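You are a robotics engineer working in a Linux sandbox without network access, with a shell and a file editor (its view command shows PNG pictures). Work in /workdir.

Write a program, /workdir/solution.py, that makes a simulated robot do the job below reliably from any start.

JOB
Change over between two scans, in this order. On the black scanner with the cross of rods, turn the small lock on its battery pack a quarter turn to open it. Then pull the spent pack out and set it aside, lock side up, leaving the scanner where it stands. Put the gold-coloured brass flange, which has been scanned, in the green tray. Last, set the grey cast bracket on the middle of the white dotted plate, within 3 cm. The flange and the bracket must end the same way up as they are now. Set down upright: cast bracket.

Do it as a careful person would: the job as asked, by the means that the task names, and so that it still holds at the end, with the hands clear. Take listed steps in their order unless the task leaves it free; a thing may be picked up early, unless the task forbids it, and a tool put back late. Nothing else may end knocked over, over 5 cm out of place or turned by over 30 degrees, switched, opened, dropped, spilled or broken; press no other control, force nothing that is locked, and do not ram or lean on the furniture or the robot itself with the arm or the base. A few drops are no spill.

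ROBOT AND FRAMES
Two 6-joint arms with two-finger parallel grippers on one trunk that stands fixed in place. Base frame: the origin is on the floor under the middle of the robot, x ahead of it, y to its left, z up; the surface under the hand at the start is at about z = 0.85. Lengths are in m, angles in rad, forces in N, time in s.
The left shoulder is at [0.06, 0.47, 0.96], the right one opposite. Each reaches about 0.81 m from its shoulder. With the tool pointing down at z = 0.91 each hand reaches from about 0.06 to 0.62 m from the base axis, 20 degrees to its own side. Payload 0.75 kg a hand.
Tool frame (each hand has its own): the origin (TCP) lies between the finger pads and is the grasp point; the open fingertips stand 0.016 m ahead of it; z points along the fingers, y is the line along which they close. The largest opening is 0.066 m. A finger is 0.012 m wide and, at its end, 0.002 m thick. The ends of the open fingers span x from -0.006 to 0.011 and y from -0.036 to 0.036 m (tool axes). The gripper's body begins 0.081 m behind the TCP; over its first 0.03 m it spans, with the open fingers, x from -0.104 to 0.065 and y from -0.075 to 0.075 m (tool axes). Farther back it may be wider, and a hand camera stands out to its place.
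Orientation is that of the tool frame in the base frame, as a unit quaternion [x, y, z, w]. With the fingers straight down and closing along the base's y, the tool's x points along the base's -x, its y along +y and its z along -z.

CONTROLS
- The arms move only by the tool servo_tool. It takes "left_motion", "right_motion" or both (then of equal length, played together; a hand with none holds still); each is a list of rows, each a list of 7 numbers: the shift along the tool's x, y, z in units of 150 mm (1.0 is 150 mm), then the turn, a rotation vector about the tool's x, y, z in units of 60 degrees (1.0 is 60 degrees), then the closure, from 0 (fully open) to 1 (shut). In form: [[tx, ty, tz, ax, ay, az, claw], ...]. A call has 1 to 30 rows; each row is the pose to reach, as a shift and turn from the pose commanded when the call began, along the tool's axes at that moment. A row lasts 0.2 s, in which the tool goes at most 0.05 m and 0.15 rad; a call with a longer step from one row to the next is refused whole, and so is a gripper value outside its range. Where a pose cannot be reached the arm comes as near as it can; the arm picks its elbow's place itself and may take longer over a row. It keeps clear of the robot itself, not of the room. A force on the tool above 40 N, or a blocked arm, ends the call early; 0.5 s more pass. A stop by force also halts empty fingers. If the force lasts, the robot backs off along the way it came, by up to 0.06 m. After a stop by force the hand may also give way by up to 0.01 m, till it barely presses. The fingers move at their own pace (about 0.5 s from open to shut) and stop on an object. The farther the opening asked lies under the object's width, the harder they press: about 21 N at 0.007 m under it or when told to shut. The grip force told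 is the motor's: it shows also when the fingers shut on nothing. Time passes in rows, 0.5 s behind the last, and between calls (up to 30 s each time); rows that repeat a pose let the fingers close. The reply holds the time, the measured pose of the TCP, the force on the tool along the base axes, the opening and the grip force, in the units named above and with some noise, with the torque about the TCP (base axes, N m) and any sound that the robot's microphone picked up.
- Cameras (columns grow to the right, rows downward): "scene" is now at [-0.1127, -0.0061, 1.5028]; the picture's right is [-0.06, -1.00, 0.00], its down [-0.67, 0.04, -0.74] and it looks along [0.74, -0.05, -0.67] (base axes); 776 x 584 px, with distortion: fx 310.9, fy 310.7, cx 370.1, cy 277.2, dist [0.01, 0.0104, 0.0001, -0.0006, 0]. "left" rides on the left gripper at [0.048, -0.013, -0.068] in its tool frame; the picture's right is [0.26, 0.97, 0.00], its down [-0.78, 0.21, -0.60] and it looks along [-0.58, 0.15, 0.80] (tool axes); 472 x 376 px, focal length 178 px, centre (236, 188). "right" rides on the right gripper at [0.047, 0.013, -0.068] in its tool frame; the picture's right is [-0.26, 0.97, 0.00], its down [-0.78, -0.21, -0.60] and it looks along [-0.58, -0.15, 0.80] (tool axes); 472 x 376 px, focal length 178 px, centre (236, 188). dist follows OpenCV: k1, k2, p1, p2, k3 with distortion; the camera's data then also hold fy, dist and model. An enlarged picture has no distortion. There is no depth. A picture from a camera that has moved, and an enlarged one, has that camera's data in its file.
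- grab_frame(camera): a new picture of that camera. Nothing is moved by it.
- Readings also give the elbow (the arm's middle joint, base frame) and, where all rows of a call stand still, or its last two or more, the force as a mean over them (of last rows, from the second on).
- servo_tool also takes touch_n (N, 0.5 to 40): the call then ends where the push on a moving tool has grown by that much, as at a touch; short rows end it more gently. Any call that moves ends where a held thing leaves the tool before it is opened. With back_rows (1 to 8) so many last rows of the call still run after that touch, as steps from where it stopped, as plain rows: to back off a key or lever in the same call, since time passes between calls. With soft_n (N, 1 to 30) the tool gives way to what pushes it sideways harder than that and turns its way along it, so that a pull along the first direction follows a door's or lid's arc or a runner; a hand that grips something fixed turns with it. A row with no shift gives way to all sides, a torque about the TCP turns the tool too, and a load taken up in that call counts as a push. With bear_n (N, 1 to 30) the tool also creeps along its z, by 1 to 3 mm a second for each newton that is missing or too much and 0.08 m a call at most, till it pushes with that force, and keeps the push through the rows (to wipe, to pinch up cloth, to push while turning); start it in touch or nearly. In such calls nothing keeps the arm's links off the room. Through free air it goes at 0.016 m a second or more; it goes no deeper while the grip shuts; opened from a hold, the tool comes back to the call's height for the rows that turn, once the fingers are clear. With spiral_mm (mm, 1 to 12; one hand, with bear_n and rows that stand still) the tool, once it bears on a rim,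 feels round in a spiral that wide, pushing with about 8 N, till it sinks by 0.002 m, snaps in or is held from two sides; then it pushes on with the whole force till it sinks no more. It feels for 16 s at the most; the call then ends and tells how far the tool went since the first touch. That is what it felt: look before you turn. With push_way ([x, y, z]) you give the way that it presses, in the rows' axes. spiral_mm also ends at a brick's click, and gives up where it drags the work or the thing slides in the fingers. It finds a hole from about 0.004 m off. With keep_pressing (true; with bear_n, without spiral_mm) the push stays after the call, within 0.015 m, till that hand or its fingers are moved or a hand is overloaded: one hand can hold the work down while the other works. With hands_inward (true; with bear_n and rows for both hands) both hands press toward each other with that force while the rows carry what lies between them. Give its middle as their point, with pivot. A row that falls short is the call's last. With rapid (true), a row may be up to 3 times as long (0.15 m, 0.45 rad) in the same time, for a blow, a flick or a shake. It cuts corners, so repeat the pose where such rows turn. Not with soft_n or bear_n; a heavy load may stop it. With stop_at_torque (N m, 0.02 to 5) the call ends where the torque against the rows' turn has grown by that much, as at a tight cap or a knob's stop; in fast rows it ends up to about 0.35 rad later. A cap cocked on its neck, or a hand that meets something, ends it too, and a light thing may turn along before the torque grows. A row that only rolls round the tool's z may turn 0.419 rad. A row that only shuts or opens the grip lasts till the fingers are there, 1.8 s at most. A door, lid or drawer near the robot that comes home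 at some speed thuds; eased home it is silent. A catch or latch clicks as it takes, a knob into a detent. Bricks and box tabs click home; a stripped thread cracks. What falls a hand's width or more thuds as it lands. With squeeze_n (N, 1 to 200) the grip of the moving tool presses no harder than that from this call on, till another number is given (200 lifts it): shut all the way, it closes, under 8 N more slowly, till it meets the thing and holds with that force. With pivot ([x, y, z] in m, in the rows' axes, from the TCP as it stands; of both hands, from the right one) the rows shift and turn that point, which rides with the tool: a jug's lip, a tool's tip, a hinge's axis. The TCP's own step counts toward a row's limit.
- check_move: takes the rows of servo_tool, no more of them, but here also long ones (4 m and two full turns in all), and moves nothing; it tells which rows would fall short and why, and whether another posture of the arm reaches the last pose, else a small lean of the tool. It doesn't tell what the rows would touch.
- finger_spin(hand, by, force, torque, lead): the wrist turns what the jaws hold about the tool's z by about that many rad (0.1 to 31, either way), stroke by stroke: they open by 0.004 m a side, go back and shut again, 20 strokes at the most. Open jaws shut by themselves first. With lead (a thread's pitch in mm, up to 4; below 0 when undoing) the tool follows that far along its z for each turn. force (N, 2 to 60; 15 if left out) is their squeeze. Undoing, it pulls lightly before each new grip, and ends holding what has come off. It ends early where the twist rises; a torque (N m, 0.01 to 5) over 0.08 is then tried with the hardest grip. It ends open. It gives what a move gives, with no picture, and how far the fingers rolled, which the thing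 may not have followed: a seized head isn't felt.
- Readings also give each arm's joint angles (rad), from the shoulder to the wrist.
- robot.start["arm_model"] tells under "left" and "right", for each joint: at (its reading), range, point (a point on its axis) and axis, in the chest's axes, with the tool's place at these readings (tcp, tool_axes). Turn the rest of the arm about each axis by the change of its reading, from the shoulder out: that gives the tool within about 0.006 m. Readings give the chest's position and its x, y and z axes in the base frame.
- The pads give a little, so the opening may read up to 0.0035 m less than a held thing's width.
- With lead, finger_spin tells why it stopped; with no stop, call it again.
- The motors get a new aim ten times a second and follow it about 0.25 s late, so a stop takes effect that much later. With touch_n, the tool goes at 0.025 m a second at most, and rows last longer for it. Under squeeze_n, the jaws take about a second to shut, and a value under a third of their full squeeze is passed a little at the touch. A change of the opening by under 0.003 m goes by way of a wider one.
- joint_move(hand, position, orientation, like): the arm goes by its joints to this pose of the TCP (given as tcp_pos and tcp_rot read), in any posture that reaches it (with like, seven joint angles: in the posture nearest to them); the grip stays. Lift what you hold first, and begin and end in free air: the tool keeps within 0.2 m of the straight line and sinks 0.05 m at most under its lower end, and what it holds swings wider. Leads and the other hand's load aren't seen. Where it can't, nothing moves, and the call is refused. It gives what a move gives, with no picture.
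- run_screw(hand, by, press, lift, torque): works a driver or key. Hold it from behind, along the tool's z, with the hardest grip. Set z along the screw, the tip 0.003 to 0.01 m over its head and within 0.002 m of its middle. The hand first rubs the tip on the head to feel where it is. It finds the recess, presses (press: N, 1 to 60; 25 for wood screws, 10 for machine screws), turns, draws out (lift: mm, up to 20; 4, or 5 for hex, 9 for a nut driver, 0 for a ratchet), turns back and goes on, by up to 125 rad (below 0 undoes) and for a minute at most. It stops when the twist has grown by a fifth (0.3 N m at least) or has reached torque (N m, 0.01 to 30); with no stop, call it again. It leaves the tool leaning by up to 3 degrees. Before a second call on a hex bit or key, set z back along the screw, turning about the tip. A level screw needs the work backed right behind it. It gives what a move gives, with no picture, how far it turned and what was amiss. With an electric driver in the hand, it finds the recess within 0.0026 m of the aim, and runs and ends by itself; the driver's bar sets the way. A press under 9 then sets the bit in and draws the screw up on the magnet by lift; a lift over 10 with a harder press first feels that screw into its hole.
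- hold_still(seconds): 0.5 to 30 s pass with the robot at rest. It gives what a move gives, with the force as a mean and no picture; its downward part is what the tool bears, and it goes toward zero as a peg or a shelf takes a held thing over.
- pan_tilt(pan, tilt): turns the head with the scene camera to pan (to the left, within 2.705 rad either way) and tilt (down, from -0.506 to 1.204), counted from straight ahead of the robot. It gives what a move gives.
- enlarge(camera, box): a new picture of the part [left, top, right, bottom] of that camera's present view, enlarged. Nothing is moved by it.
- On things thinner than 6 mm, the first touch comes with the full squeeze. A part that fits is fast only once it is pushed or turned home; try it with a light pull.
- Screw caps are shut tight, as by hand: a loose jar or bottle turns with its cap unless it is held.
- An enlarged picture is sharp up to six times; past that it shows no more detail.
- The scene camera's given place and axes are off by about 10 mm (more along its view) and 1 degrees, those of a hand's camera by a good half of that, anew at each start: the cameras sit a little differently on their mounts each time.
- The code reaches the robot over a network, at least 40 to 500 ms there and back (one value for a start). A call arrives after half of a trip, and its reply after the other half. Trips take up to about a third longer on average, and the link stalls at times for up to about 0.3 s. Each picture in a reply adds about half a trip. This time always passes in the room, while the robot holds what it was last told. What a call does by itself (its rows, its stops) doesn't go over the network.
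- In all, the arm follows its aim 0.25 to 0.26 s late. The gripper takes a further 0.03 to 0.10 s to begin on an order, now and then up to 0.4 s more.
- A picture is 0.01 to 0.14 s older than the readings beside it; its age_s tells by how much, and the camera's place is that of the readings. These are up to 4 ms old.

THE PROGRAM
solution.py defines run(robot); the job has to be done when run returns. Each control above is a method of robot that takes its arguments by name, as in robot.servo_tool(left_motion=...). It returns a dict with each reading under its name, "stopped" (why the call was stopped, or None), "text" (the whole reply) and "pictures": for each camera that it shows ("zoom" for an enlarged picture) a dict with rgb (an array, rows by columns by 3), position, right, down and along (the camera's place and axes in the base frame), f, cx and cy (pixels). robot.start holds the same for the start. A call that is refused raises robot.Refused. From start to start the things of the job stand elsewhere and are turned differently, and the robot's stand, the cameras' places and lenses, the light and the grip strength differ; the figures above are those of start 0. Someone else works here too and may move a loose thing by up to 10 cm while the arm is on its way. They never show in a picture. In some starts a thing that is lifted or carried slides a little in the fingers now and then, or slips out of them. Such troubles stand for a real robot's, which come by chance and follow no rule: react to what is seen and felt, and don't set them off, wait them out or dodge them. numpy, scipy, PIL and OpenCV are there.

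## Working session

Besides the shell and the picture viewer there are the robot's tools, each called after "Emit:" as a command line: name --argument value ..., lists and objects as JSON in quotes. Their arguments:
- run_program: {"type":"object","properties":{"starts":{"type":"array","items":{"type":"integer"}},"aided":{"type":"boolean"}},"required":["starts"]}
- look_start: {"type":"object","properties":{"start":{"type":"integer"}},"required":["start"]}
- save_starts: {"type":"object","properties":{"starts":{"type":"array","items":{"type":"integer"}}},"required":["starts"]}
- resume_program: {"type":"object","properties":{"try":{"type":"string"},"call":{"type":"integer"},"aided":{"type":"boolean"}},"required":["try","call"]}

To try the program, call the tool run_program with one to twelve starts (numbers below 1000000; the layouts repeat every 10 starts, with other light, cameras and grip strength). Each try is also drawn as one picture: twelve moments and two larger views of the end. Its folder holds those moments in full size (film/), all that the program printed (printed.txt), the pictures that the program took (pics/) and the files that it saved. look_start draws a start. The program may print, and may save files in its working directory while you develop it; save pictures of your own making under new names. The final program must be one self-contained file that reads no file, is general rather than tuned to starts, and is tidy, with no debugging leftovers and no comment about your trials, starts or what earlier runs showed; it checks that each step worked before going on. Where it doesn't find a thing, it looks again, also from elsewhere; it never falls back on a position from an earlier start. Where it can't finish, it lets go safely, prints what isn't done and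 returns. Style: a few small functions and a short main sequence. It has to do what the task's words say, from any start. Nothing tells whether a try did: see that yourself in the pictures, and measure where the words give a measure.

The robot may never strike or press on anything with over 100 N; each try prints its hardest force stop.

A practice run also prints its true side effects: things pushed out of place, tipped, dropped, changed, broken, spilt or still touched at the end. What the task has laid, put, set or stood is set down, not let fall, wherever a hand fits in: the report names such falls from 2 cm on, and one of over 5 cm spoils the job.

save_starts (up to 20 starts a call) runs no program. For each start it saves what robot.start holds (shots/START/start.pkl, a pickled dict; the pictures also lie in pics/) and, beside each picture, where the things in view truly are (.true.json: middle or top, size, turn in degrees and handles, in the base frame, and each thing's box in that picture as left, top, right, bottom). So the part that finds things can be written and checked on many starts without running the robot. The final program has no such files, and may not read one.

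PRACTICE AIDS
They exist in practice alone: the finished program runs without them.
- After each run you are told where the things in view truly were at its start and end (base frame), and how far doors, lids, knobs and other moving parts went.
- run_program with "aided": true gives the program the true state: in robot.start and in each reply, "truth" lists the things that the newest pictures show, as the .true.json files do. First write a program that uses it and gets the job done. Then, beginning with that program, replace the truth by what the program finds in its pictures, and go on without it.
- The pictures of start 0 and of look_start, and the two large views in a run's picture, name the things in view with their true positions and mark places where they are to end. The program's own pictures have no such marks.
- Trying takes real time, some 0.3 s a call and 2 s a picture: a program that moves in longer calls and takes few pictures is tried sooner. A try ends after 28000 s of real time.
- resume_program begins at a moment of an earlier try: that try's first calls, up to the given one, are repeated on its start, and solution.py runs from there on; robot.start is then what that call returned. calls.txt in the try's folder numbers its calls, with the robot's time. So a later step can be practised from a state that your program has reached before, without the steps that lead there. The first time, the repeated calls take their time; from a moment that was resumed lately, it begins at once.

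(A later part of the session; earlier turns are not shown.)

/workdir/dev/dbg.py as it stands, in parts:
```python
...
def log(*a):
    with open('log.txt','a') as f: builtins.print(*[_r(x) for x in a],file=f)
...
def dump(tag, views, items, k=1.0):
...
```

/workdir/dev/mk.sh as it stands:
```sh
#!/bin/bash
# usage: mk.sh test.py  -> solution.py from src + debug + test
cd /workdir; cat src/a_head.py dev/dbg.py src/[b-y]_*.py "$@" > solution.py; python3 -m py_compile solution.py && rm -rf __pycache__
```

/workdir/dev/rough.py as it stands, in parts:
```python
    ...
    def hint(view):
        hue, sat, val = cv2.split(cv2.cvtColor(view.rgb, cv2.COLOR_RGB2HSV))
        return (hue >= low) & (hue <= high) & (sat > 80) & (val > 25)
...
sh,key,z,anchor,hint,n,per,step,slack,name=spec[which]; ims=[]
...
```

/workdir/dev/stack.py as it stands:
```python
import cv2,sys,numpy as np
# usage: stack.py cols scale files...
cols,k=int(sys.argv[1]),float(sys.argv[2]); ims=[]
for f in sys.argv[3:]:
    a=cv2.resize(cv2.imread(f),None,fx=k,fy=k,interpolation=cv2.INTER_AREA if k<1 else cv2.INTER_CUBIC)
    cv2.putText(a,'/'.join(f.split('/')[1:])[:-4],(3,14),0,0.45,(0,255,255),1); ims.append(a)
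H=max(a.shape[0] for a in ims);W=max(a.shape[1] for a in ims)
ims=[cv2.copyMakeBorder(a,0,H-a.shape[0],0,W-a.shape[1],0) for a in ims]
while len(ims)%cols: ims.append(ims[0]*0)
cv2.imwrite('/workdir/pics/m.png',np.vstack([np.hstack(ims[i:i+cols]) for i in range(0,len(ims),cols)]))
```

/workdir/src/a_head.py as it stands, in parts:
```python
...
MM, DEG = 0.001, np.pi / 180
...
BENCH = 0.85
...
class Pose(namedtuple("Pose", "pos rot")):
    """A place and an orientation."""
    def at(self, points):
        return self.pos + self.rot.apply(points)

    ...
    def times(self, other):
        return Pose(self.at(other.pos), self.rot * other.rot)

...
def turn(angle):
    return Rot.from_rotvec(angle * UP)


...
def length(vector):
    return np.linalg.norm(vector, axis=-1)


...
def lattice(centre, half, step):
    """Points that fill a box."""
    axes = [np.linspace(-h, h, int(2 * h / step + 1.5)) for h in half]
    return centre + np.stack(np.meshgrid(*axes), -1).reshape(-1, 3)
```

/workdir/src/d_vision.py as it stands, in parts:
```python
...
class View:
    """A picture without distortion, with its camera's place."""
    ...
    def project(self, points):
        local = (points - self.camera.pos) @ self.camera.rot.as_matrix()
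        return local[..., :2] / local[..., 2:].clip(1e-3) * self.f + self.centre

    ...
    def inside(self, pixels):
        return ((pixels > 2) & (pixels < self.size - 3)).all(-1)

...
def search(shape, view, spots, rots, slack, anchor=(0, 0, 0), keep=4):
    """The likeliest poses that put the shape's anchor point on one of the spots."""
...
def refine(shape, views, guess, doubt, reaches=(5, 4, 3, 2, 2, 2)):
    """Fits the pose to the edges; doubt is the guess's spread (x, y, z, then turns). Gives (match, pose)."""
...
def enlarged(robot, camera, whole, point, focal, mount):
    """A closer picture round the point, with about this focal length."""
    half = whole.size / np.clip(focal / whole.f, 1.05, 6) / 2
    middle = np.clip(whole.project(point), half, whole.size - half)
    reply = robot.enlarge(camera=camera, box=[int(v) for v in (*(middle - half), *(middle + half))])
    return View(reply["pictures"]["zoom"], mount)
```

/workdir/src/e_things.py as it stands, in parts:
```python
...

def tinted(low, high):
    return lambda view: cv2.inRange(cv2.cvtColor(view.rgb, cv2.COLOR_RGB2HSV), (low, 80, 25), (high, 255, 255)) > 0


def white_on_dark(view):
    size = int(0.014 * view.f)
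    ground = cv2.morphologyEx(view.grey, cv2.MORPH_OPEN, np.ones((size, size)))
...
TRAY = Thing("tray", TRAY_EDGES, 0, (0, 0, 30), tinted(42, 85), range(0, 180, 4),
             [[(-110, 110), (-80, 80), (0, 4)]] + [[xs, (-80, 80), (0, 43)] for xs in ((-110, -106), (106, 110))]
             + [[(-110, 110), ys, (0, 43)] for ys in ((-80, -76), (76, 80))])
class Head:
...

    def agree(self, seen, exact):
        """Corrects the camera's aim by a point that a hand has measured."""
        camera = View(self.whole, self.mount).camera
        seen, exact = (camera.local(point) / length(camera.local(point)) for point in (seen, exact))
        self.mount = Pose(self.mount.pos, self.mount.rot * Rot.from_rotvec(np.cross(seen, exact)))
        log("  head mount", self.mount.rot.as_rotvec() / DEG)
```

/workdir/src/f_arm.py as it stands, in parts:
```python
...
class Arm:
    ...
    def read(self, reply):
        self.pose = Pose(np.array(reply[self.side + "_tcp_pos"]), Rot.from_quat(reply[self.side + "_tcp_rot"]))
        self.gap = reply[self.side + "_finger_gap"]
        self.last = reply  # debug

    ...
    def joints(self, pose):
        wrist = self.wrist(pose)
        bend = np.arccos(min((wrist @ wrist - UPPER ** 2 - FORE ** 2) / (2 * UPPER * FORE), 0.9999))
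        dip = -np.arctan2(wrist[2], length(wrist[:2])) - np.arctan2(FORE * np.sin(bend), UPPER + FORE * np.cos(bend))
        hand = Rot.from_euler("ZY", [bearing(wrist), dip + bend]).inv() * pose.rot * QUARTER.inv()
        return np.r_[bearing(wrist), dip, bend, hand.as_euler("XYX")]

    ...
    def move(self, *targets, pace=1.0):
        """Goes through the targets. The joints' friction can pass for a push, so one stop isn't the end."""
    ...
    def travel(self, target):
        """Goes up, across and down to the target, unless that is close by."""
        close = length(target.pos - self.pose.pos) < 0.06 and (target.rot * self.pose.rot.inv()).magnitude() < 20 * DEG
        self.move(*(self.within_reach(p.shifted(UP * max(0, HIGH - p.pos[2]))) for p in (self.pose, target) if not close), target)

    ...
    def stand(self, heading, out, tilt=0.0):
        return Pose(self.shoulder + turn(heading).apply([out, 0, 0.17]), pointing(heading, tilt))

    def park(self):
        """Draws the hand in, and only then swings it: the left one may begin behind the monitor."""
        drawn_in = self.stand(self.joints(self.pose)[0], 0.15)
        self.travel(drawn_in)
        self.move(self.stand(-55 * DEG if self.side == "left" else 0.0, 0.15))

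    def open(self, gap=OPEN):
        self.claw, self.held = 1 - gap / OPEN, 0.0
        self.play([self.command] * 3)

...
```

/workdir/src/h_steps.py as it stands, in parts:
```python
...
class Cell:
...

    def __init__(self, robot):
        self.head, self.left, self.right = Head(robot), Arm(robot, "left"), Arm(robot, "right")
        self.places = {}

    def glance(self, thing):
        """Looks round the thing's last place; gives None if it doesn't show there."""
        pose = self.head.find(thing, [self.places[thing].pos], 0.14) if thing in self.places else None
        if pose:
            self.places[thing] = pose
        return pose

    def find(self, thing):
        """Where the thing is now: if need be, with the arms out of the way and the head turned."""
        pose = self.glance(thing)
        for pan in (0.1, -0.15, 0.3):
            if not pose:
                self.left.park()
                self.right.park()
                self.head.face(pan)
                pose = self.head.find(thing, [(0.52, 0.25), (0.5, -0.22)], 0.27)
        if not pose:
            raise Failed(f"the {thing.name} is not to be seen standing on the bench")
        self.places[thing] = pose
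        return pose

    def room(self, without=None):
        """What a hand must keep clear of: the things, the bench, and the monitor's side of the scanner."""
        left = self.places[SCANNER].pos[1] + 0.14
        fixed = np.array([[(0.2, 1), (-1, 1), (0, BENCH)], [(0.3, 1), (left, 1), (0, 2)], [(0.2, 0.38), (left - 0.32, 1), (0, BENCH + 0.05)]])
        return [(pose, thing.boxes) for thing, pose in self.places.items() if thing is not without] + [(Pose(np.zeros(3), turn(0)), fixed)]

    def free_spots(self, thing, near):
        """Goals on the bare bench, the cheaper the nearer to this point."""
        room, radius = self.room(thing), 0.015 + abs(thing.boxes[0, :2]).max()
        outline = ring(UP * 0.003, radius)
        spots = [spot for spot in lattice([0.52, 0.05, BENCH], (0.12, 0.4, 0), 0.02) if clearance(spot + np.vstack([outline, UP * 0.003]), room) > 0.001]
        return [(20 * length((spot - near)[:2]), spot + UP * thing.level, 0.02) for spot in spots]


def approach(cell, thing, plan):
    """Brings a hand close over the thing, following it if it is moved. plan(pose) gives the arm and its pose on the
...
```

View /workdir/runs/015_start3/film.png

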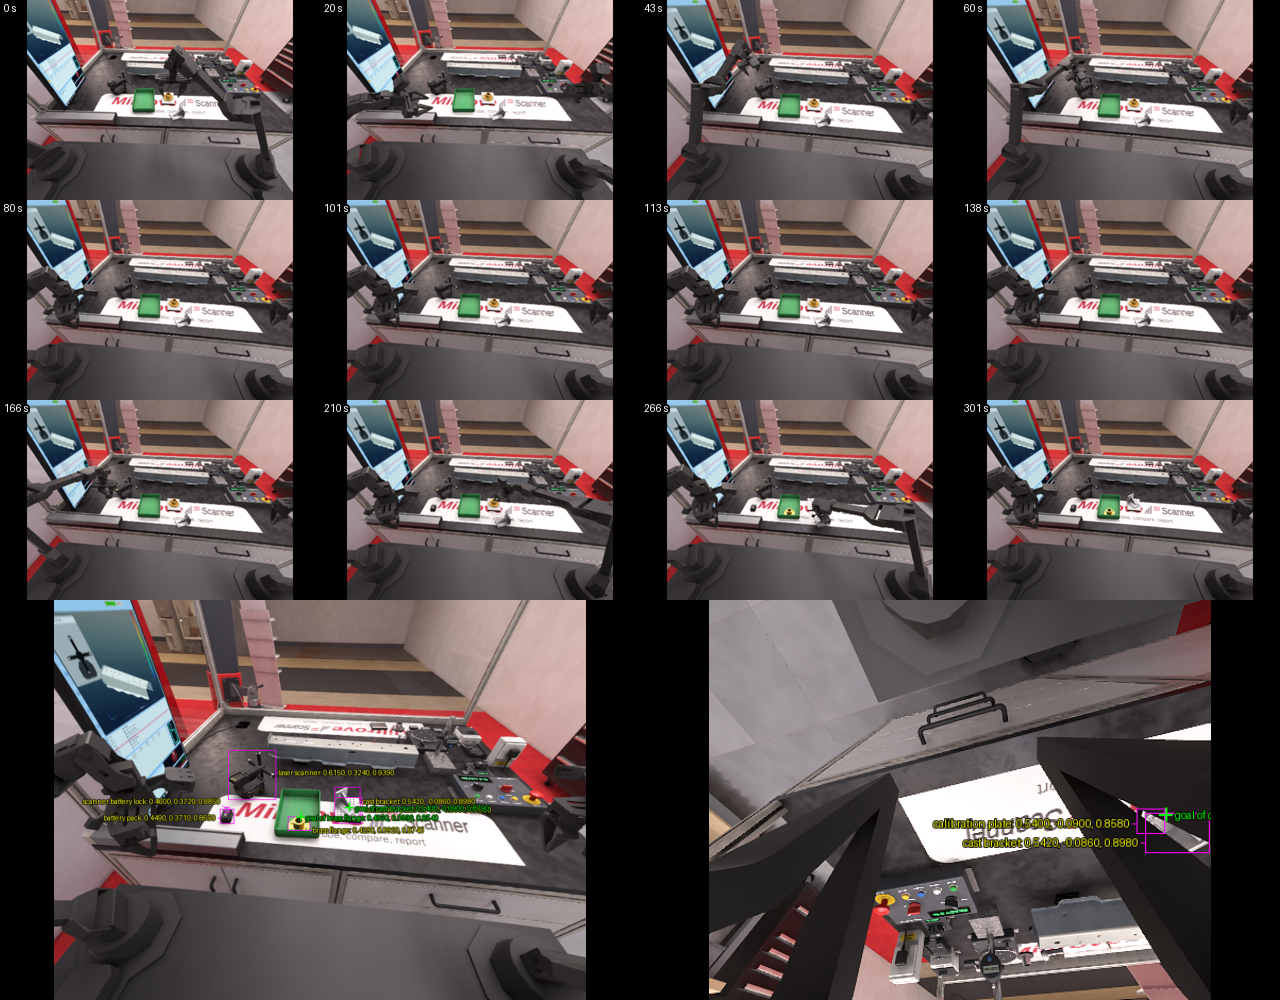

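```bash
cd /workdir; ls runs/015_start3/*.jpg | xargs -n1 basename | tr '\n' ' '; head -c 1500 runs/015_start3/calls.txt; ls runs/015_start3/pics | wc -l; ls -l --time-style=full-iso runs/015_start3/*.jpg | awk '{print $7,$9}' | cut -c1-8,35- | head -50
```

```text
d01_head_scanner.jpg d02_head_scanner.jpg d03_hand_scanner.jpg d04_hand_scanner.jpg d05_wing.jpg d06_hand_scanner.jpg d07_wing.jpg d08_head_tray.jpg d09_head_plate.jpg d10_head_flange.jpg d11_head_bracket.jpg d12_head_scanner.jpg d13_head_scanner.jpg d14_hand_scanner.jpg d15_hand_scanner.jpg d16_hand_battery_pack.jpg d17_head_tray.jpg d18_head_flange.jpg d19_head_flange.jpg d20_hand_flange.jpg d21_hand_flange.jpg d22_head_tray.jpg d23_head_tray.jpg d24_hand_flange.jpg d25_head_plate.jpg d26_head_bracket.jpg d27_head_bracket.jpg d28_hand_bracket.jpg d29_hand_bracket.jpg d30_head_plate.jpg d31_hand_bracket.jpg 1 2.8 s servo_tool
2 6.9 s servo_tool
3 10.0 s servo_tool
4 10.1 s grab_frame
5 10.4 s enlarge
6 13.9 s servo_tool
7 16.7 s servo_tool
8 19.6 s servo_tool
9 19.7 s grab_frame
10 20.0 s enlarge
11 23.3 s servo_tool
12 24.6 s servo_tool
13 27.8 s servo_tool
14 29.0 s servo_tool
15 30.1 s pan_tilt
16 31.3 s hold_still
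17 31.4 s grab_frame
18 31.6 s enlarge
19 33.1 s enlarge
20 34.6 s enlarge
21 36.3 s servo_tool
22 37.5 s servo_tool
23 41.6 s servo_tool
24 41.8 s enlarge
25 42.8 s enlarge
26 43.0 s grab_frame
27 44.1 s enlarge
28 45.8 s servo_tool
29 47.4 s servo_tool
30 48.6 s servo_tool
31 49.9 s servo_tool
32 51.0 s servo_tool
33 52.1 s servo_tool
34 52.2 s grab_frame
35 52.4 s enlarge
36 52.6 s grab_frame
37 52.8 s enlarge
38 54.0 s servo_tool
39 55.6 s servo_tool
40 57.0 s servo_tool
41 58.5 s servo_tool
42 59.9 s servo_tool
43 66.5 s servo_tool
44 67.5 s servo_tool
45 69.3 s servo_tool
46 71.0 s servo_tool
47 73.4 s servo_tool
48 73.5 s grab_frame
49 73.8 s enlarge
50 74.0 s grab_frame
51 74.2 s enlarge
52 78.0 s servo_tool
53 80.2 s servo_tool
54 81.5 s servo_tool
55 82.7 s servo_tool
56 83.8 s pan_tilt
57 84.9 s hold_still
58 85.0 s grab_frame
59 85.2 s enlarge
60 86.9 s enlarge
61 87.8 s enlarge
62 89.2 s servo_tool
63 90.4 s servo_tool
64 91.6 s servo_tool
65 92.8 s servo_tool
66 93.9 s pan_tilt
67 95.0 s hold_still
68 95.1 s grab_frame
69 95.3 s enlarge
70 100.8 s enlarge
71 105.9 s enlarge
72 107.2 s servo_tool
73 108.5 s servo_tool
74 109.7 s servo_tool
75 110.9 s s164
09:38:25/d01_head_scanner.jpg
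09:38:39/d02_head_scanner.jpg
09:38:44/d03_hand_scanner.jpg
09:38:58/d04_hand_scanner.jpg
09:39:00/d05_wing.jpg
09:39:39/d06_hand_scanner.jpg
09:39:40/d07_wing.jpg
09:40:06/d08_head_tray.jpg
09:40:45/d09_head_plate.jpg
09:41:04/d10_head_flange.jpg
09:41:52/d11_head_bracket.jpg
09:41:57/d12_head_scanner.jpg
09:42:17/d13_head_scanner.jpg
09:42:20/d14_hand_scanner.jpg
09:42:31/d15_hand_scanner.jpg
09:43:11/d16_hand_battery_pack.jpg
09:43:18/d17_head_tray.jpg
09:43:22/d18_head_flange.jpg
09:43:56/d19_head_flange.jpg
09:44:00/d20_hand_flange.jpg
09:44:22/d21_hand_flange.jpg
09:44:50/d22_head_tray.jpg
09:45:03/d23_head_tray.jpg
09:45:25/d24_hand_flange.jpg
09:45:33/d25_head_plate.jpg
09:45:42/d26_head_bracket.jpg
09:46:08/d27_head_bracket.jpg
09:46:13/d28_hand_bracket.jpg
09:46:24/d29_hand_bracket.jpg
09:47:11/d30_head_plate.jpg
09:47:36/d31_hand_bracket.jpg
```

```bash
cd /workdir; python3 dev/stack.py 2 0.8 runs/015_start3/d2[23]_*.jpg runs/015_start3/d30_*.jpg runs/015_start3/d24_*.jpg; nproc; uptime
```

```text
2
 09:49:34 up  2:55,  0 users,  load average: 0.01, 0.08, 0.08
```

View /workdir/pics/m.png

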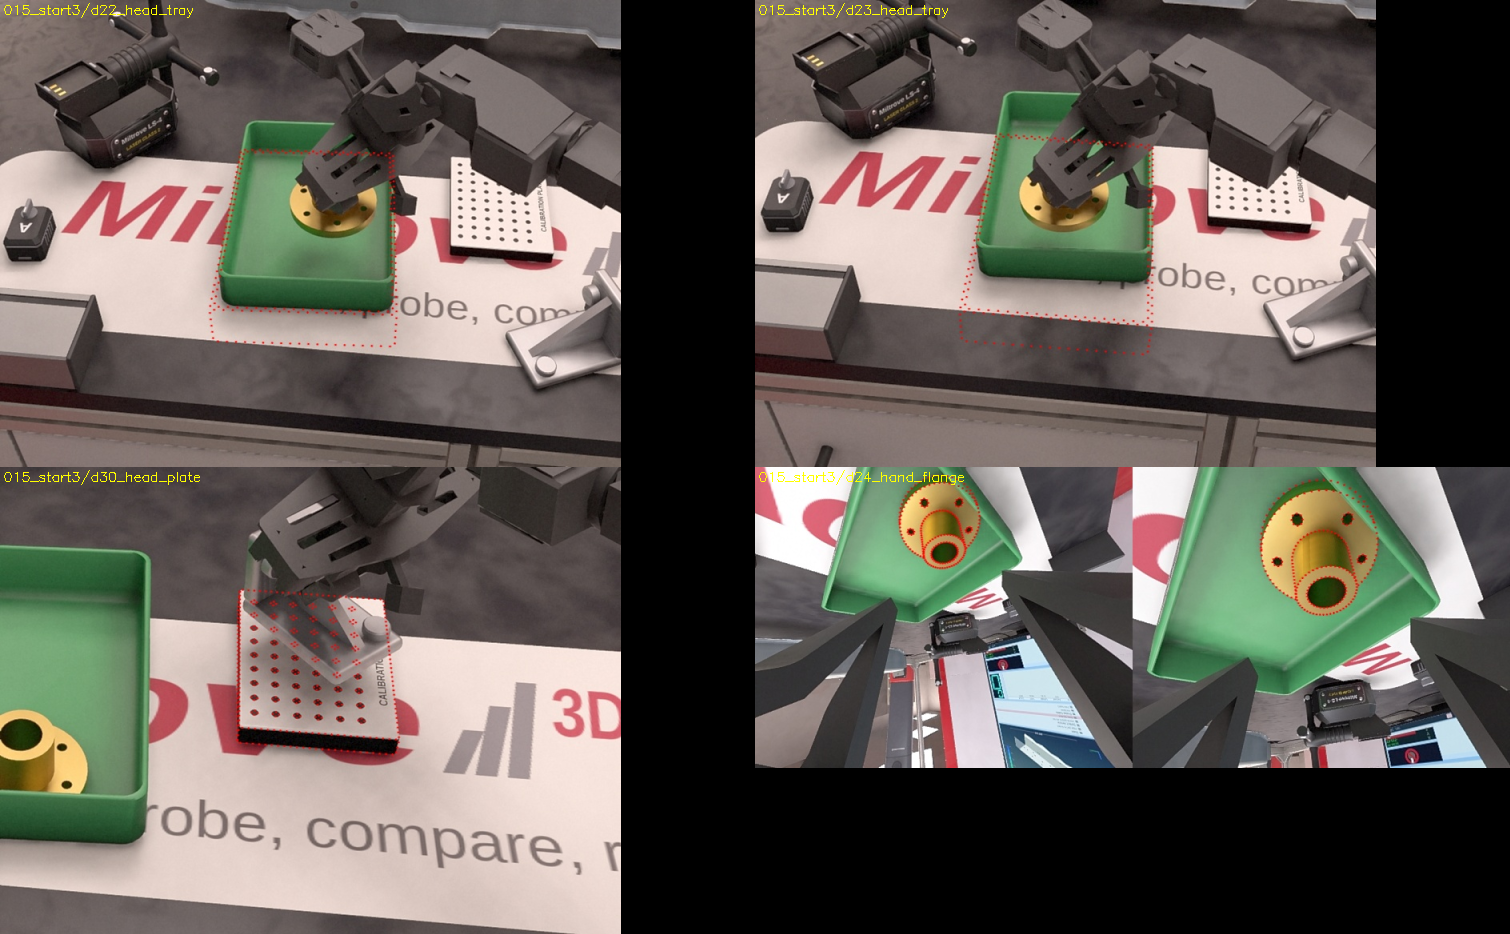

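```bash
cd /workdir; python3 - <<'EOF'
s=open('src/e_things.py').read()
s=s.replace('''def tinted(low, high):
    return lambda view: cv2.inRange(cv2.cvtColor(view.rgb, cv2.COLOR_RGB2HSV), (low, 80, 25), (high, 255, 255)) > 0
''','''def tinted(low, high):
    def mask(view):
        hued = cv2.inRange(cv2.cvtColor(view.rgb, cv2.COLOR_RGB2HSV), (low, 80, 25), (high, 255, 255))
        return ndimage.maximum_filter(ndimage.minimum_filter(hued, 3), int(0.08 * view.f)) > 0
    return mask
''')
old=s[s.index('    def __init__(self, robot):\n        self.robot, self.mount, self.whole'):s.index('    def agree')]
new='''    def __init__(self, robot):
        self.robot, self.mount, self.pan, self.whole = robot, Pose(np.zeros(3), Rot.identity()), None, None

    def face(self, pan):
        if pan != self.pan:
            self.robot.pan_tilt(pan=pan, tilt=0.7)
            self.robot.hold_still(seconds=0.5)
            self.pan, self.whole = pan, View(self.robot.grab_frame(camera="scene")["pictures"]["scene"])

    def view(self, point, focal):
        return enlarged(self.robot, "scene", self.whole, point, focal, self.mount)

    def check(self, thing, guess):
        """(match, pose) from a close picture of the place where the thing seems to be."""
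        view = self.view(guess.at(thing.anchor), 1100 if thing is TRAY else 1700)
        match, pose = refine(thing.edges, [view], guess, self.DOUBT, (7, 5, 4, 3, 2, 2))
        log("  head", thing.name, match, pose.pos / MM, pose.yaw / DEG)
        dump("head_" + thing.name, [view], [(thing.edges, pose)])
        return match, Pose(pose.pos, turn(pose.yaw))

    def candidates(self, thing, centre, half):
        """(match, pose) for what may be the thing, within half of this place on the bench."""
        centre = np.r_[centre[:2], BENCH + thing.level + thing.anchor[2] + 5 * MM]
        view, spots = self.view(centre, 850), lattice(centre, (half, half, 0), 3.5 * MM)
        spots = spots[view.inside(view.project(spots))]
        u, v = view.project(spots).round().astype(int).T
        spots = spots[ndimage.binary_dilation(thing.hint(view))[v, u]]
        guesses = search(thing.edges, view, spots, thing.yaws, 3, thing.anchor, keep=6) if len(spots) else []
        return [refine(thing.edges, [view], guess, self.DOUBT) for guess in guesses]

    def find(self, thing, centres, half, last=None):
        """The thing's pose, as it was last or within half of one of the centres; None if it doesn't show."""
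        fits = [self.check(thing, last)] if last else [(0.0, None)]
        if fits[0][0] < 0.55:
            rough = [fit for centre in centres for fit in self.candidates(thing, centre, half)]
            for match, pose in sorted(rough, key=lambda fit: -fit[0])[:3]:
                if match > 0.33 and fits[-1][0] < 0.55:
                    fits.append(self.check(thing, pose))
        match, pose = max(fits, key=lambda fit: fit[0])
        return pose if match > 0.4 else None

'''
s=s.replace(old,new)
s=s.replace("camera = View(self.whole, self.mount).camera","camera = self.whole.camera.times(self.mount)")
open('src/e_things.py','w').write(s)

s=open('src/h_steps.py').read()
s=s.replace("pose = self.head.find(thing, [self.places[thing].pos], 0.14) if thing in self.places else None","last = self.places.get(thing)\n        pose = last and self.head.find(thing, [last.pos], 0.14, last)")
open('src/h_steps.py','w').write(s)

s=open('src/f_arm.py').read()
s=s.replace('''        drawn_in = self.stand(self.joints(self.pose)[0], 0.15)
        self.travel(drawn_in)
        self.move(self.stand(-55 * DEG if self.side == "left" else 0.0, 0.15))
''','''        home = self.stand(-55 * DEG if self.side == "left" else 0.0, 0.15)
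        if length(home.pos - self.pose.pos) > 0.03:
            self.travel(self.stand(self.joints(self.pose)[0], 0.15))
            self.move(home)
''')
open('src/f_arm.py','w').write(s)
EOF
dev/mk.sh; cat > dev/l.sh <<'EOF'
#!/bin/bash
# short log of a run
grep -v -- '    ->' /workdir/runs/$1*/log.txt | grep -v '^  settle' | cut -c1-170; cat /workdir/runs/$1*/printed.txt
EOF
chmod +x dev/l.sh
```

```text
(no output)
```

Emit:
run_program --starts '[40,46,47,41]'

```text
start 40: the program ran to its end; ended at 173 s after 101 calls; force stops 2, the hardest at 42 N; side effects: none; picture: runs/016_start40/film.png
truly, at the start (base frame, m): scanner battery lock middle [0.692, 0.276, 0.992], turned to 0.0 degrees (shut 0.0, open 90.0); laser scanner middle [0.652, 0.279, 0.939], turned -94.0 degrees; brass flange middle [0.54, -0.09, 0.886], turned 0.0 degrees; pass tray top [0.395, 0.114, 0.854], turned 167.0 degrees; cast bracket middle [0.376, -0.219, 0.882], turned 174.0 degrees; calibration plate middle [0.54, -0.09, 0.858], turned 0.0 degrees; upright monitor middle [0.54, 0.661, 1.185], turned 0.0 degrees; scan button middle [0.622, -0.6, 0.904], slid to -0.0 (shut 0.0, open 0.003); clear button middle [0.622, -0.645, 0.904], slid to -0.0 (shut 0.0, open 0.003)
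truly, at the end (base frame, m): scanner battery lock middle [0.693, 0.277, 0.991], turned to 77.9 degrees (shut 0.0, open 90.0); laser scanner middle [0.653, 0.279, 0.939], turned -93.0 degrees; brass flange middle [0.54, -0.09, 0.886], turned 0.0 degrees; pass tray top [0.395, 0.114, 0.854], turned 167.0 degrees; cast bracket middle [0.376, -0.219, 0.882], turned 174.0 degrees; calibration plate middle [0.54, -0.09, 0.858], turned 0.0 degrees; parts tray middle [0.395, 0.114, 0.872], turned 167.0 degrees
truly, parts that move: scanner battery lock turns from 0 (shut) to 90 (open) degrees: 0 at the start, 0 to 77.9 on the way, 77.9 at the end; scan button slides from 0 (shut) to 3 (open) mm: -0 at the start, -0 to -0 on the way, -0 at the end; clear button slides from 0 (shut) to 3 (open) mm: -0 at the start, -0 to -0 on the way, -0 at the end; print button slides from 0 (shut) to 3 (open) mm: -0 at the start, -0 to -0 on the way, -0 at the end; mode dial turns from -55 (shut) to 55 (open) degrees: -55 at the start, -55 to -55 on the way, -55 at the end; light button slides from 0 (shut) to 3 (open) mm: -0 at the start, -0 to -0 on the way, -0 at the end
Stopped, as the hand camera doesn't find the scanner. Not done: setting the pack aside, putting the flange in the tray, setting the bracket on the plate.

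start 46: the program ran to its end; ended at 222 s after 108 calls; force stops 5, the hardest at 40 N; side effects: flange spare is still touched; picture: runs/016_start46/film.png
truly, at the start (base frame, m): scanner battery lock middle [0.669, 0.354, 0.992], turned to 0.0 degrees (shut 0.0, open 90.0); laser scanner middle [0.709, 0.354, 0.939], turned 90.0 degrees; brass flange middle [0.59, -0.14, 0.886], turned 0.0 degrees; pass tray top [0.622, 0.075, 0.854], turned 143.0 degrees; cast bracket middle [0.448, -0.246, 0.882], turned 148.0 degrees; calibration plate middle [0.59, -0.14, 0.858], turned 0.0 degrees; upright monitor middle [0.59, 0.611, 1.185], turned 0.0 degrees
truly, at the end (base frame, m): scanner battery lock middle [0.561, 0.306, 0.885], turned to 90.0 degrees (shut 0.0, open 90.0); laser scanner middle [0.709, 0.353, 0.939], turned 87.0 degrees; brass flange middle [0.204, -0.474, 1.113], turned -41.0 degrees; pass tray top [0.622, 0.075, 0.854], turned 143.0 degrees; cast bracket middle [0.448, -0.246, 0.882], turned 148.0 degrees; calibration plate middle [0.59, -0.14, 0.858], turned 0.0 degrees
truly, parts that move: scanner battery lock turns from 0 (shut) to 90 (open) degrees: 0 at the start, 0 to 90 on the way, 90 at the end; scan button slides from 0 (shut) to 3 (open) mm: -0 at the start, -0 to -0 on the way, -0 at the end; clear button slides from 0 (shut) to 3 (open) mm: -0 at the start, -0 to -0 on the way, -0 at the end
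Stopped, as the right arm is held up: stopped in row 10 (right hand): the force on the tool passed its limit at 40 N (the readings are from after the stop); the commanded pose is now the measured one. Not done: putting the flange in the tray, setting the bracket on the plate.

start 47: the simulator could not run this start; take another

start 41: the program ran to its end; ended at 286 s after 180 calls; force stops 0; side effects: none; picture: runs/016_start41/film.png
truly, at the start (base frame, m): scanner battery lock middle [0.604, 0.372, 0.992], turned to 0.0 degrees (shut 0.0, open 90.0); laser scanner middle [0.6, 0.332, 0.939], turned -6.0 degrees; brass flange middle [0.54, -0.09, 0.886], turned 0.0 degrees; pass tray top [0.383, 0.128, 0.854], turned 9.0 degrees; cast bracket middle [0.33, -0.141, 0.882], turned -63.0 degrees; calibration plate middle [0.54, -0.09, 0.858], turned 0.0 degrees; upright monitor middle [0.54, 0.661, 1.185], turned 0.0 degrees; scan button middle [0.622, -0.6, 0.904], slid to -0.0 (shut 0.0, open 0.003); clear button middle [0.622, -0.645, 0.904], slid to -0.0 (shut 0.0, open 0.003)
truly, at the end (base frame, m): scanner battery lock middle [0.603, 0.374, 0.993], turned to 87.2 degrees (shut 0.0, open 90.0); laser scanner middle [0.599, 0.333, 0.939], turned -6.0 degrees; brass flange middle [0.54, -0.09, 0.886], turned 0.0 degrees; pass tray top [0.383, 0.128, 0.854], turned 9.0 degrees; cast bracket middle [0.33, -0.141, 0.882], turned -63.0 degrees; calibration plate middle [0.54, -0.09, 0.858], turned 0.0 degrees; parts tray middle [0.383, 0.128, 0.872], turned 9.0 degrees
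truly, parts that move: scanner battery lock turns from 0 (shut) to 90 (open) degrees: 0 at the start, 0 to 90 on the way, 87.2 at the end; scan button slides from 0 (shut) to 3 (open) mm: -0 at the start, -0 to -0 on the way, -0 at the end; clear button slides from 0 (shut) to 3 (open) mm: -0 at the start, -0 to -0 on the way, -0 at the end; mode dial turns from -55 (shut) to 55 (open) degrees: -55 at the start, -55 to -55 on the way, -55 at the end; print button slides from 0 (shut) to 3 (open) mm: -0 at the start, -0 to -0 on the way, -0 at the end; light button slides from 0 (shut) to 3 (open) mm: -0 at the start, -0 to -0 on the way, -0 at the end
Stopped, as the hand camera doesn't find the battery pack. Not done: setting the pack aside, putting the flange in the tray, setting the bracket on the plate.
```

```bash
cd /workdir; dev/l.sh 016_start40; echo; echo ------; dev/l.sh 016_start46 | sed -n '/setting the pack/,$p'; echo -----; dev/l.sh 016_start41 | sed -n '/opening/,$p' | head -60
```

```text
===== getting ready 0.0 0.0
fingers left 0.8
mount left [-0.2  2.7  2.6] [ 0.  -0.  -0.6]
fingers right 0.7
mount right [ 3.5  1.3 14.5] [-0.  -0.4  0.1]
===== opening the lock 9.6 16.0
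  head scanner 0.72 [696.6 284.9 979. ] -93.86
plan pinch 14.95 [32.0, -6.21, -1] [-0.13, 7.53, 3.19]
  head scanner 0.72 [696.8 285.  978.7] -93.85
  hand scanner 0.43 [711.  263.3 975.7] -97.83 lean [ 2.9  0.9 -0. ] off [ 14.2 -21.7  -3.1]
  head mount [0.1 1.2 0.2]
plan pinch 19.2 [36.0, -7.25, -1] [-4.34, 4.15, -3.36]
  hand scanner 0.35 [710.4 260.4 974.6] -90.49 lean [ 0.5  0.7 -0. ] off [ 0.9 -7.9  1.2]
  wing 0.28 -5.83
STOP stopped in row 3 (left hand): the force on the tool passed its limit at 42 N (the readings are from after the stop); the commanded pose is now the measured one [-27.
STOP stopped in row 3 (left hand): the force on the tool passed its limit at 40 N (the readings are from after the stop); the commanded pose is now the measured one [-17.
   down t 56.3 pos [ 702.2  258.4 1013.3] F [-17.9, 6.0, -7.2] gap 18.0 0.0
   turned t 57.8 pos [ 701.9  258.6 1013.7] F [-22.7, 7.9, -8.4] gap 0.0 22.3
  hand scanner 0.41 [719.3 259.7 962.2] -89.26 lean [ 2.2 -0.7  0. ] off [  9.6  -1.1 -12. ]
  wing 0.28 102.46
===== setting the pack aside 62.6 25.4
  head tray 0.63 [407.2 105.6 839.9] 166.97
  head plate 0.56 [545.7 -99.9 844.5] -0.57
  head flange 0.74 [545.8 -99.9 860.8] 59.49
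  head bracket 0.69 [ 388.8 -230.8  836.1] 173.0
  head scanner 0.15 [719.7 267.  964.5] -87.41
  head scanner 0.72 [705.  267.1 976.1] -93.34
plan grip battery pack 15.22 ['left', 42.0, -3.34, 0.04, 4.26]
  head scanner 0.64 [704.9 266.9 975.9] -93.43
  hand scanner 0.32 [685.9 267.9 960.2] -88.98 lean [-0.6  0.1  0. ] off [-19.    1.  -15.8]
  head scanner 0.73 [705.2 267.2 975.8] -93.32
plan grip battery pack 15.24 ['left', 42.0, -3.32, 0.04, 4.26]
  head scanner 0.63 [704.4 266.5 976.3] -93.54
  hand scanner 0.32 [683.4 267.  963.1] -92.84 lean [ 0.2 -0.3  0. ] off [-21.    0.5 -13.2]
  head scanner 0.73 [705.2 267.2 975.9] -93.32
plan grip battery pack 15.24 ['left', 42.0, -3.32, 0.04, 4.26]
  head scanner 0.63 [704.5 266.5 976.3] -93.55
  hand scanner 0.22 [760.1 267.5 970.8] -93.71 lean [-0.5  1.2  0. ] off [55.6  1.  -5.5]
  head scanner 0.73 [705.2 267.2 975.9] -93.32
plan grip battery pack 15.24 ['left', 42.0, -3.32, 0.04, 4.26]
  head scanner 0.72 [705.2 267.2 975.9] -93.31
  hand scanner 0.3 [682.1 272.1 961.4] -88.52 lean [ 0.1 -0.1  0. ] off [-23.1   4.9 -14.5]
  head scanner 0.73 [705.3 267.2 975.8] -93.32
plan grip battery pack 15.24 ['left', 42.0, -3.32, 0.04, 4.26]
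  head scanner 0.72 [705.2 267.2 975.9] -93.32
  hand scanner 0.3 [678.3 269.3 964. ] -84.28 lean [ 0.6  0.3 -0. ] off [-26.9   2.1 -11.9]
  head scanner 0.73 [705.3 267.2 975.8] -93.32
Stopped, as the hand camera doesn't find the scanner. Not done: setting the pack aside, putting the flange in the tray, setting the bracket on the plate.

------
===== setting the pack aside 69.0 29.6
  head tray 0.71 [629.2  73.6 853.3] 142.97
  head plate 0.57 [ 590.7 -141.3  861.3] 0.36
  head flange 0.68 [ 591.9 -141.5  876.4] 60.4
  head bracket 0.64 [ 452.9 -250.   860. ] 148.99
  head scanner 0.81 [669.9 355.6 986.8] 88.09
plan grip battery pack 3.58 ['left', 27.0, -1.91, 0.04, 29.78]
  head scanner 0.79 [669.8 355.6 986.9] 88.1
  hand scanner 0.54 [671.  351.  987.4] 88.1 lean [ 4.   0.1 -0. ] off [ 1.2 -4.6  0.5]
  head mount [-0.5  0.5 -0.1]
plan grip battery pack 3.58 ['left', 27.0, -1.9, 0.04, 29.78]
  hand scanner 0.58 [671.8 355.2 986.7] 88.81 lean [ 4.4  0.5 -0. ] off [ 0.9 -1.2 -0.2]
   gripped t 126.5 pos [658.  358.4 984.4] F [1.8, -0.9, 3.1] gap 35.9 27.8
   lifted t 128.4 pos [ 658.1  358.4 1007.4] F [-24.9, 4.6, -9.3] gap 35.9 27.9
carry battery pack 2.4 [560. 310. 880.] rise 129.16 clear 36.6
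  lowered [ 3.3 -0.2  1.4] 9.36
  hand battery pack 0.77 [563.3 306.  881.9] 71.5 lean [ 3.1  0.7 -0. ] off [ 3.3 -4.   1.9]
===== putting the flange in the tray 142.1 29.6
  head tray 0.7 [629.4  74.  853.9] 143.03
  head flange 0.69 [ 591.5 -140.8  877.5] 60.53
plan grip flange 13.22 ['right', 24.0, 40.53, 0.04, 43.59]
  head flange 0.71 [ 590.8 -140.7  878. ] 60.52
  hand flange 0.69 [ 586.3 -139.2  865.4] 55.27 lean [-1.5 -1.7  0. ] off [ -4.6   1.5 -12.6]
  head mount [-1.   0.5  0. ]
plan grip flange 13.12 ['right', 21.0, 35.27, 0.04, 33.57]
  hand flange 0.71 [ 589.1 -138.6  866.7] 55.39 lean [-1.5 -1.6  0. ] off [-1.1  4.   0.3]
   gripped t 191.2 pos [ 590.3 -139.7  899.4] F [-8.4, -3.4, 0.9] gap 39.1 28.4
   lifted t 193.1 pos [ 587.9 -141.2  913.1] F [-13.8, -9.3, -10.6] gap 38.8 27.0
carry flange 12.28 [460. -10. 850.] rise 49.46 clear 43.89
STOP stopped in row 7 (right hand): the force on the tool passed its limit at 40 N (the readings are from after the stop); the commanded pose is now the measured one [-22
STOP stopped in row 8 (right hand): the force on the tool passed its limit at 40 N (the readings are from after the stop); the commanded pose is now the measured one [-5.
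STOP stopped in row 10 (right hand): the force on the tool passed its limit at 40 N (the readings are from after the stop); the commanded pose is now the measured one [-1
STOP stopped in row 5 (right hand): the force on the tool passed its limit at 40 N (the readings are from after the stop); the commanded pose is now the measured one [5.9
STOP stopped in row 7 (right hand): the force on the tool passed its limit at 40 N (the readings are from after the stop); the commanded pose is now the measured one [10.
Stopped, as the right arm is held up: stopped in row 10 (right hand): the force on the tool passed its limit at 40 N (the readings are from after the stop); the commanded pose is now the measured one. Not done: putting the flange in the tray, setting the bracket on the plate.
-----
===== opening the lock 10.1 17.4
  head scanner 0.79 [610.9 370.5 983.6] -5.59
plan pinch 0.65 [14.0, -0.24, -1] [35.36, 44.24, 30.15]
  head scanner 0.79 [611.2 370.7 983.4] -5.59
  hand scanner 0.79 [606.4 372.  986.9] -3.11 lean [-0.   0.3  0. ] off [-4.8  1.3  3.4]
  head mount [-0.  -0.2 -0. ]
plan pinch 0.57 [12.0, -0.19, -1] [36.13, 44.97, 29.75]
  hand scanner 0.57 [605.8 371.8 986.5] -3.55 lean [-0.1 -0.5  0. ] off [ 0.1 -0.1 -0.3]
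  wing 0.59 0.61
   down t 57.3 pos [ 605.7  372.1 1008. ] F [8.4, -1.9, 6.4] gap 13.9 0.0
   shut t 58.9 pos [ 605.5  371.2 1007.9] F [3.6, -0.4, 4.0] gap 2.8 28.2
   turned t 67.2 pos [ 602.9  375.5 1006.7] F [20.3, -4.1, 11.9] gap 4.3 27.7
  hand scanner 0.76 [605.3 372.5 986.6] -3.15 lean [ 0.4  0.  -0. ] off [-1.   0.7  0. ]
  wing 0.69 89.72
===== setting the pack aside 72.3 28.0
  head tray 0.63 [392.5 130.1 846.2] 9.33
  head plate 0.56 [547.2 -87.3 848.3] 0.32
  head flange 0.74 [547.  -87.4 864.8] 60.32
  head bracket 0.64 [ 345.8 -142.3  837.5] -62.23
  head scanner 0.78 [609.3 374.2 983.8] -5.36
plan grip battery pack 4.29 ['left', 15.0, -5.36, 0.05, 33.8]
  head scanner 0.78 [609.6 374.3 983.6] -5.37
  hand scanner 0.68 [605.9 372.1 987.9] -3.67 lean [-1.2 -2.8  0. ] off [-3.7 -2.2  4.3]
  head mount [ 0.2 -0.1  0. ]
plan grip battery pack 4.46 ['left', 18.0, -3.67, 0.05, 32.88]
  hand scanner 0.59 [602.4 371.  991. ] -7.27 lean [ 3.3 -2.7  0. ] off [-7.   0.4  2.1]
   gripped t 132.5 pos [604.9 383.2 987.3] F [3.2, -1.3, 8.5] gap 49.9 27.7
   lifted t 134.4 pos [ 603.4  383.6 1005. ] F [-7.0, 0.2, -9.2] gap 49.9 27.8
carry battery pack 3.12 [460. 390. 880.] rise 137.81 clear 21.72
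STOP stopped in row 7 (left hand): the held thing left the tool; the commanded pose is now the measured one [-14.0, 2.1, -4.6] 0.0 [ 537.   392.2 1018.1]
SLIPPED battery pack
  head battery pack 0.26 [ 602.4  373.2 1004.2] -8.62
  head battery pack 0.38 [603.6 300.9 888.4] 53.15
  head battery pack 0.35 [580.7 310.6 883.8] -120.1
  head battery pack 0.3 [710.1 379.8 885.5] 163.57
  head battery pack 0.33 [753.3 483.8 884.8] -138.34
  head battery pack 0.36 [754.4 482.2 883.8] -123.15
  head battery pack 0.33 [750.7 455.5 886.6] -44.61
  head battery pack 0.38 [747.5 478.1 882.4] -112.16
  head battery pack 0.38 [756.2 453.2 886.5] -10.74
  head battery pack 0.36 [752.  483.  881.6] -127.96
  head battery pack 0.4 [754.6 480.4 883.4] -129.16
  head battery pack 0.38 [759.7 450.7 888.2] -7.72
  head battery pack 0.42 [752.4 477.4 882.6] -100.86
plan grip battery pack 104.74 ['left', 39.0, -10.86, 0.04, -53.1]
  head battery pack 0.42 [753.6 478.  881.8] -100.86
  head battery pack 0.42 [756.2 455.3 886.5] -30.38
  head battery pack 0.38 [759.3 450.7 888.2] -9.0
  head battery pack 0.41 [752.1 477.3 882.9] -101.38
  hand battery pack 0.2 [800.6 534.9 889.1] -108.77 lean [-0.  -1.7  0. ] off [47.  56.9  7.3]
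  head battery pack 0.41 [754.2 478.4 881.3] -100.8
  head battery pack 0.41 [752.7 477.7 882.5] -101.41
  head battery pack 0.39 [760.  450.9 887.9] -8.06
  head battery pack 0.36 [754.6 478.5 883.2] -120.49
plan grip battery pack 107.06 ['left', 39.0, -10.8, 0.04, -53.95]
  head battery pack 0.42 [755.  478.8 880.7] -100.84
  head battery pack 0.37 [756.8 460.  886.6] -35.84
  head battery pack 0.31 [756.1 479.7 885.3] -100.07
  head battery pack 0.37 [755.3 480.7 884.7] -122.39
  hand battery pack 0.15 [804.6 529.2 893.3] -105.2 lean [ 0.1 -2.1  0. ] off [49.5 50.4 12.6]
```

```bash
cd /workdir; ls runs/016_start40/*.jpg | xargs -n1 basename | tr '\n' ' '; python3 dev/stack.py 2 0.9 runs/016_start40/d0[3456]_*.jpg $(ls runs/016_start40/d*hand_scanner.jpg | sed -n '4,5p')
```

```text
d01_head_scanner.jpg d02_head_scanner.jpg d03_hand_scanner.jpg d04_hand_scanner.jpg d05_wing.jpg d06_hand_scanner.jpg d07_wing.jpg d08_head_tray.jpg d09_head_plate.jpg d10_head_flange.jpg d11_head_bracket.jpg d12_head_scanner.jpg d13_head_scanner.jpg d14_head_scanner.jpg d15_hand_scanner.jpg d16_head_scanner.jpg d17_head_scanner.jpg d18_hand_scanner.jpg d19_head_scanner.jpg d20_head_scanner.jpg d21_hand_scanner.jpg d22_head_scanner.jpg d23_head_scanner.jpg d24_hand_scanner.jpg d25_head_scanner.jpg d26_head_scanner.jpg d27_hand_scanner.jpg d28_head_scanner.jpg 
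```

View /workdir/pics/m.png

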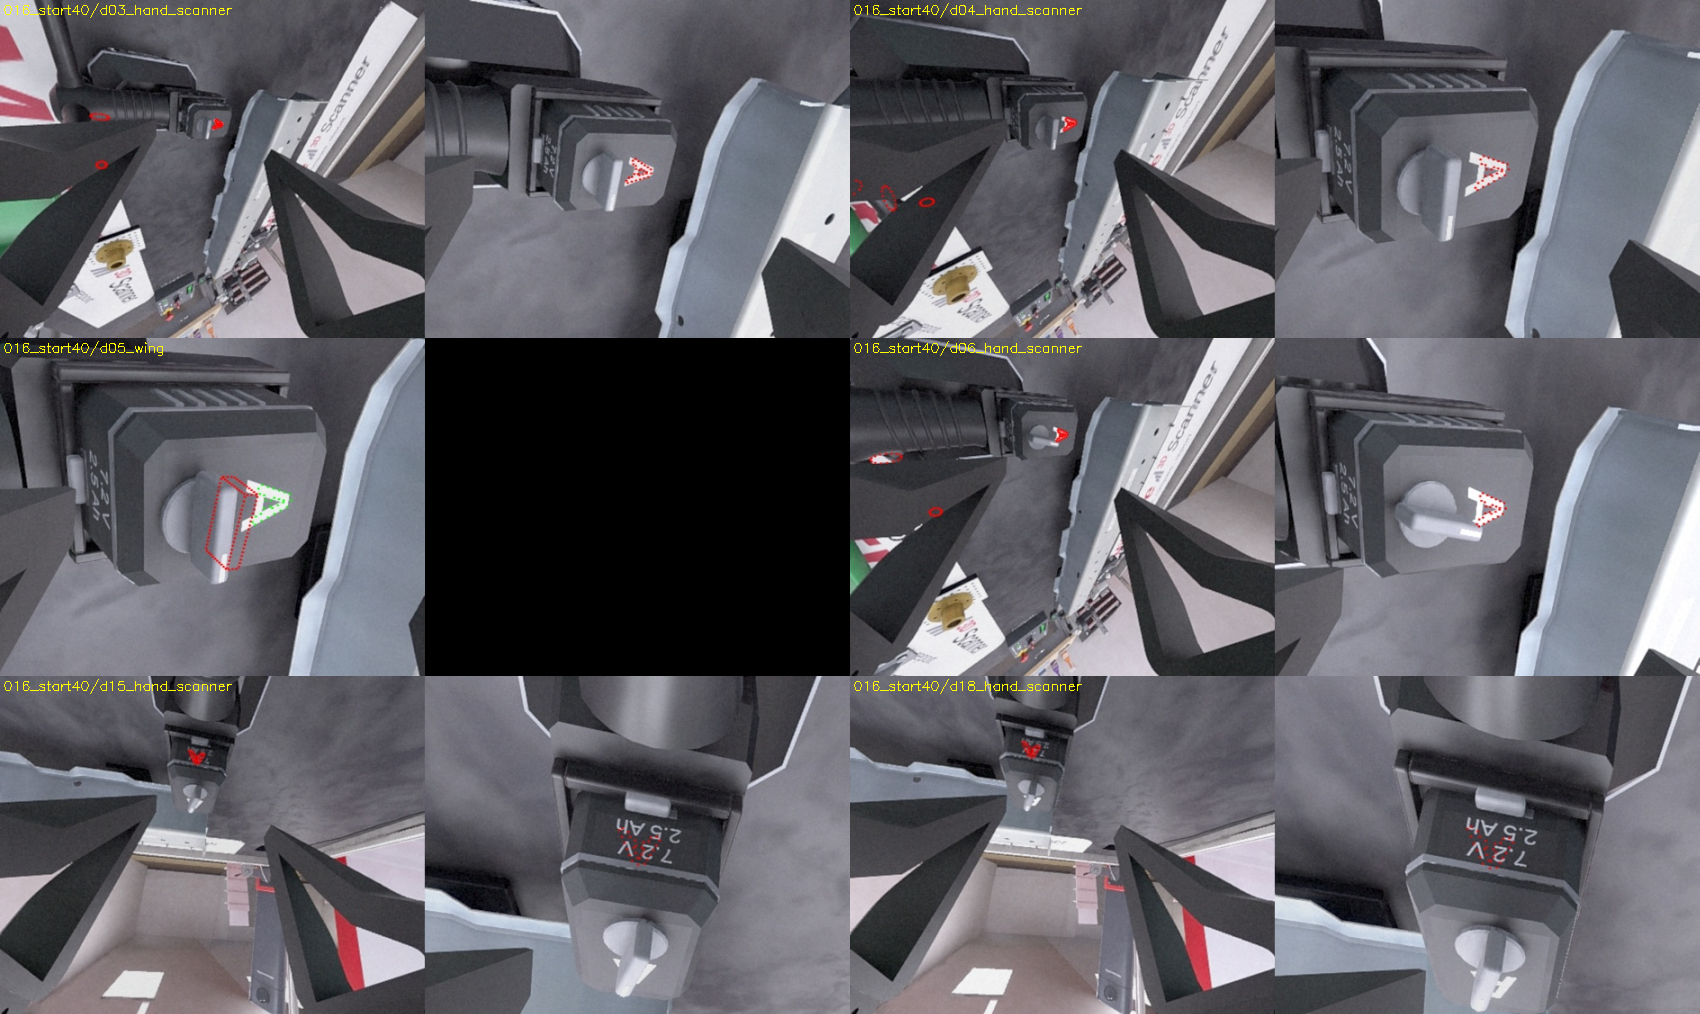

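```bash
cd /workdir; grep STOP runs/016_start46/log.txt runs/016_start40/log.txt | sed 's/stopped in row/row/; s/: the force on the tool passed its limit//; s/(the readings.*measured one//'; ls runs/016_start46/pics | head -8; cat runs/016_start46/pics/$(ls runs/016_start46/pics | grep json | sed -n 8p); tail -12 runs/016_start46/calls.txt; ls runs/016_start41/*.jpg | xargs -n1 basename | tr '\n' ' ' | cut -c1-700; python3 dev/stack.py 2 0.9 runs/016_start41/d1[4567]_*.jpg
```

```text
runs/016_start46/log.txt:STOP row 7 (right hand) at 40 N  [-22.3, -14.8, -10.2] 0.04 [ 569.7 -128.4  907.5]
runs/016_start46/log.txt:STOP row 8 (right hand) at 40 N  [-5.3, -3.1, -3.4] 0.04 [ 561.3 -116.   907.5]
runs/016_start46/log.txt:STOP row 10 (right hand) at 40 N  [-1.1, -0.7, -2.7] 0.04 [ 564.3 -121.8  907.4]
runs/016_start46/log.txt:STOP row 5 (right hand) at 40 N  [5.9, 4.5, 0.4] 0.04 [ 547.5 -134.7  914.1]
runs/016_start46/log.txt:STOP row 7 (right hand) at 40 N  [10.3, 6.5, 0.6] 0.04 [ 538.1 -140.5  922.1]
runs/016_start40/log.txt:STOP row 3 (left hand) at 42 N  [-27.1, 9.5, -8.7] 0.02 [ 692.5  256.7 1018. ]
runs/016_start40/log.txt:STOP row 3 (left hand) at 40 N  [-17.9, 6.0, -7.2] 0.02 [ 702.2  258.4 1013.3]
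000_left.json
000_left.png
000_right.json
000_right.png
000_scene.json
000_scene.png
005_left.json
005_left.png
{"position": [-0.111, 0.0096, 1.5063], "right": [0.0995, -0.995, 0.0], "down": [-0.6415, -0.0641, -0.7644], "along": [0.7606, 0.0761, -0.6447], "f": 327.3, "cx": 370.1, "cy": 277.2, "fy": 327.2, "dist": [0.01, 0.0104, 0.0001, -0.0006, 0], "model": "radial", "age_s": 0.038}97 189.7 s servo_tool
98 191.2 s servo_tool
99 193.1 s servo_tool
100 195.8 s servo_tool
101 198.2 s servo_tool
102 201.1 s servo_tool
103 202.7 s servo_tool
104 204.7 s servo_tool
105 211.4 s servo_tool
106 218.1 s servo_tool
107 220.0 s servo_tool
108 222.1 s servo_tool
d01_head_scanner.jpg d02_head_scanner.jpg d03_hand_scanner.jpg d04_hand_scanner.jpg d05_wing.jpg d06_hand_scanner.jpg d07_wing.jpg d08_head_tray.jpg d09_head_plate.jpg d10_head_flange.jpg d11_head_bracket.jpg d12_head_scanner.jpg d13_head_scanner.jpg d14_hand_scanner.jpg d15_hand_scanner.jpg d16_head_battery_pack.jpg d17_head_battery_pack.jpg d18_head_battery_pack.jpg d19_head_battery_pack.jpg d20_head_battery_pack.jpg d21_head_battery_pack.jpg d22_head_battery_pack.jpg d23_head_battery_pack.jpg d24_head_battery_pack.jpg d25_head_battery_pack.jpg d26_head_battery_pack.jpg d27_head_battery_pack.jpg d28_head_battery_pack.jpg d29_head_battery_pack.jpg d30_head_battery_pack.jpg d31_head_battery_
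```

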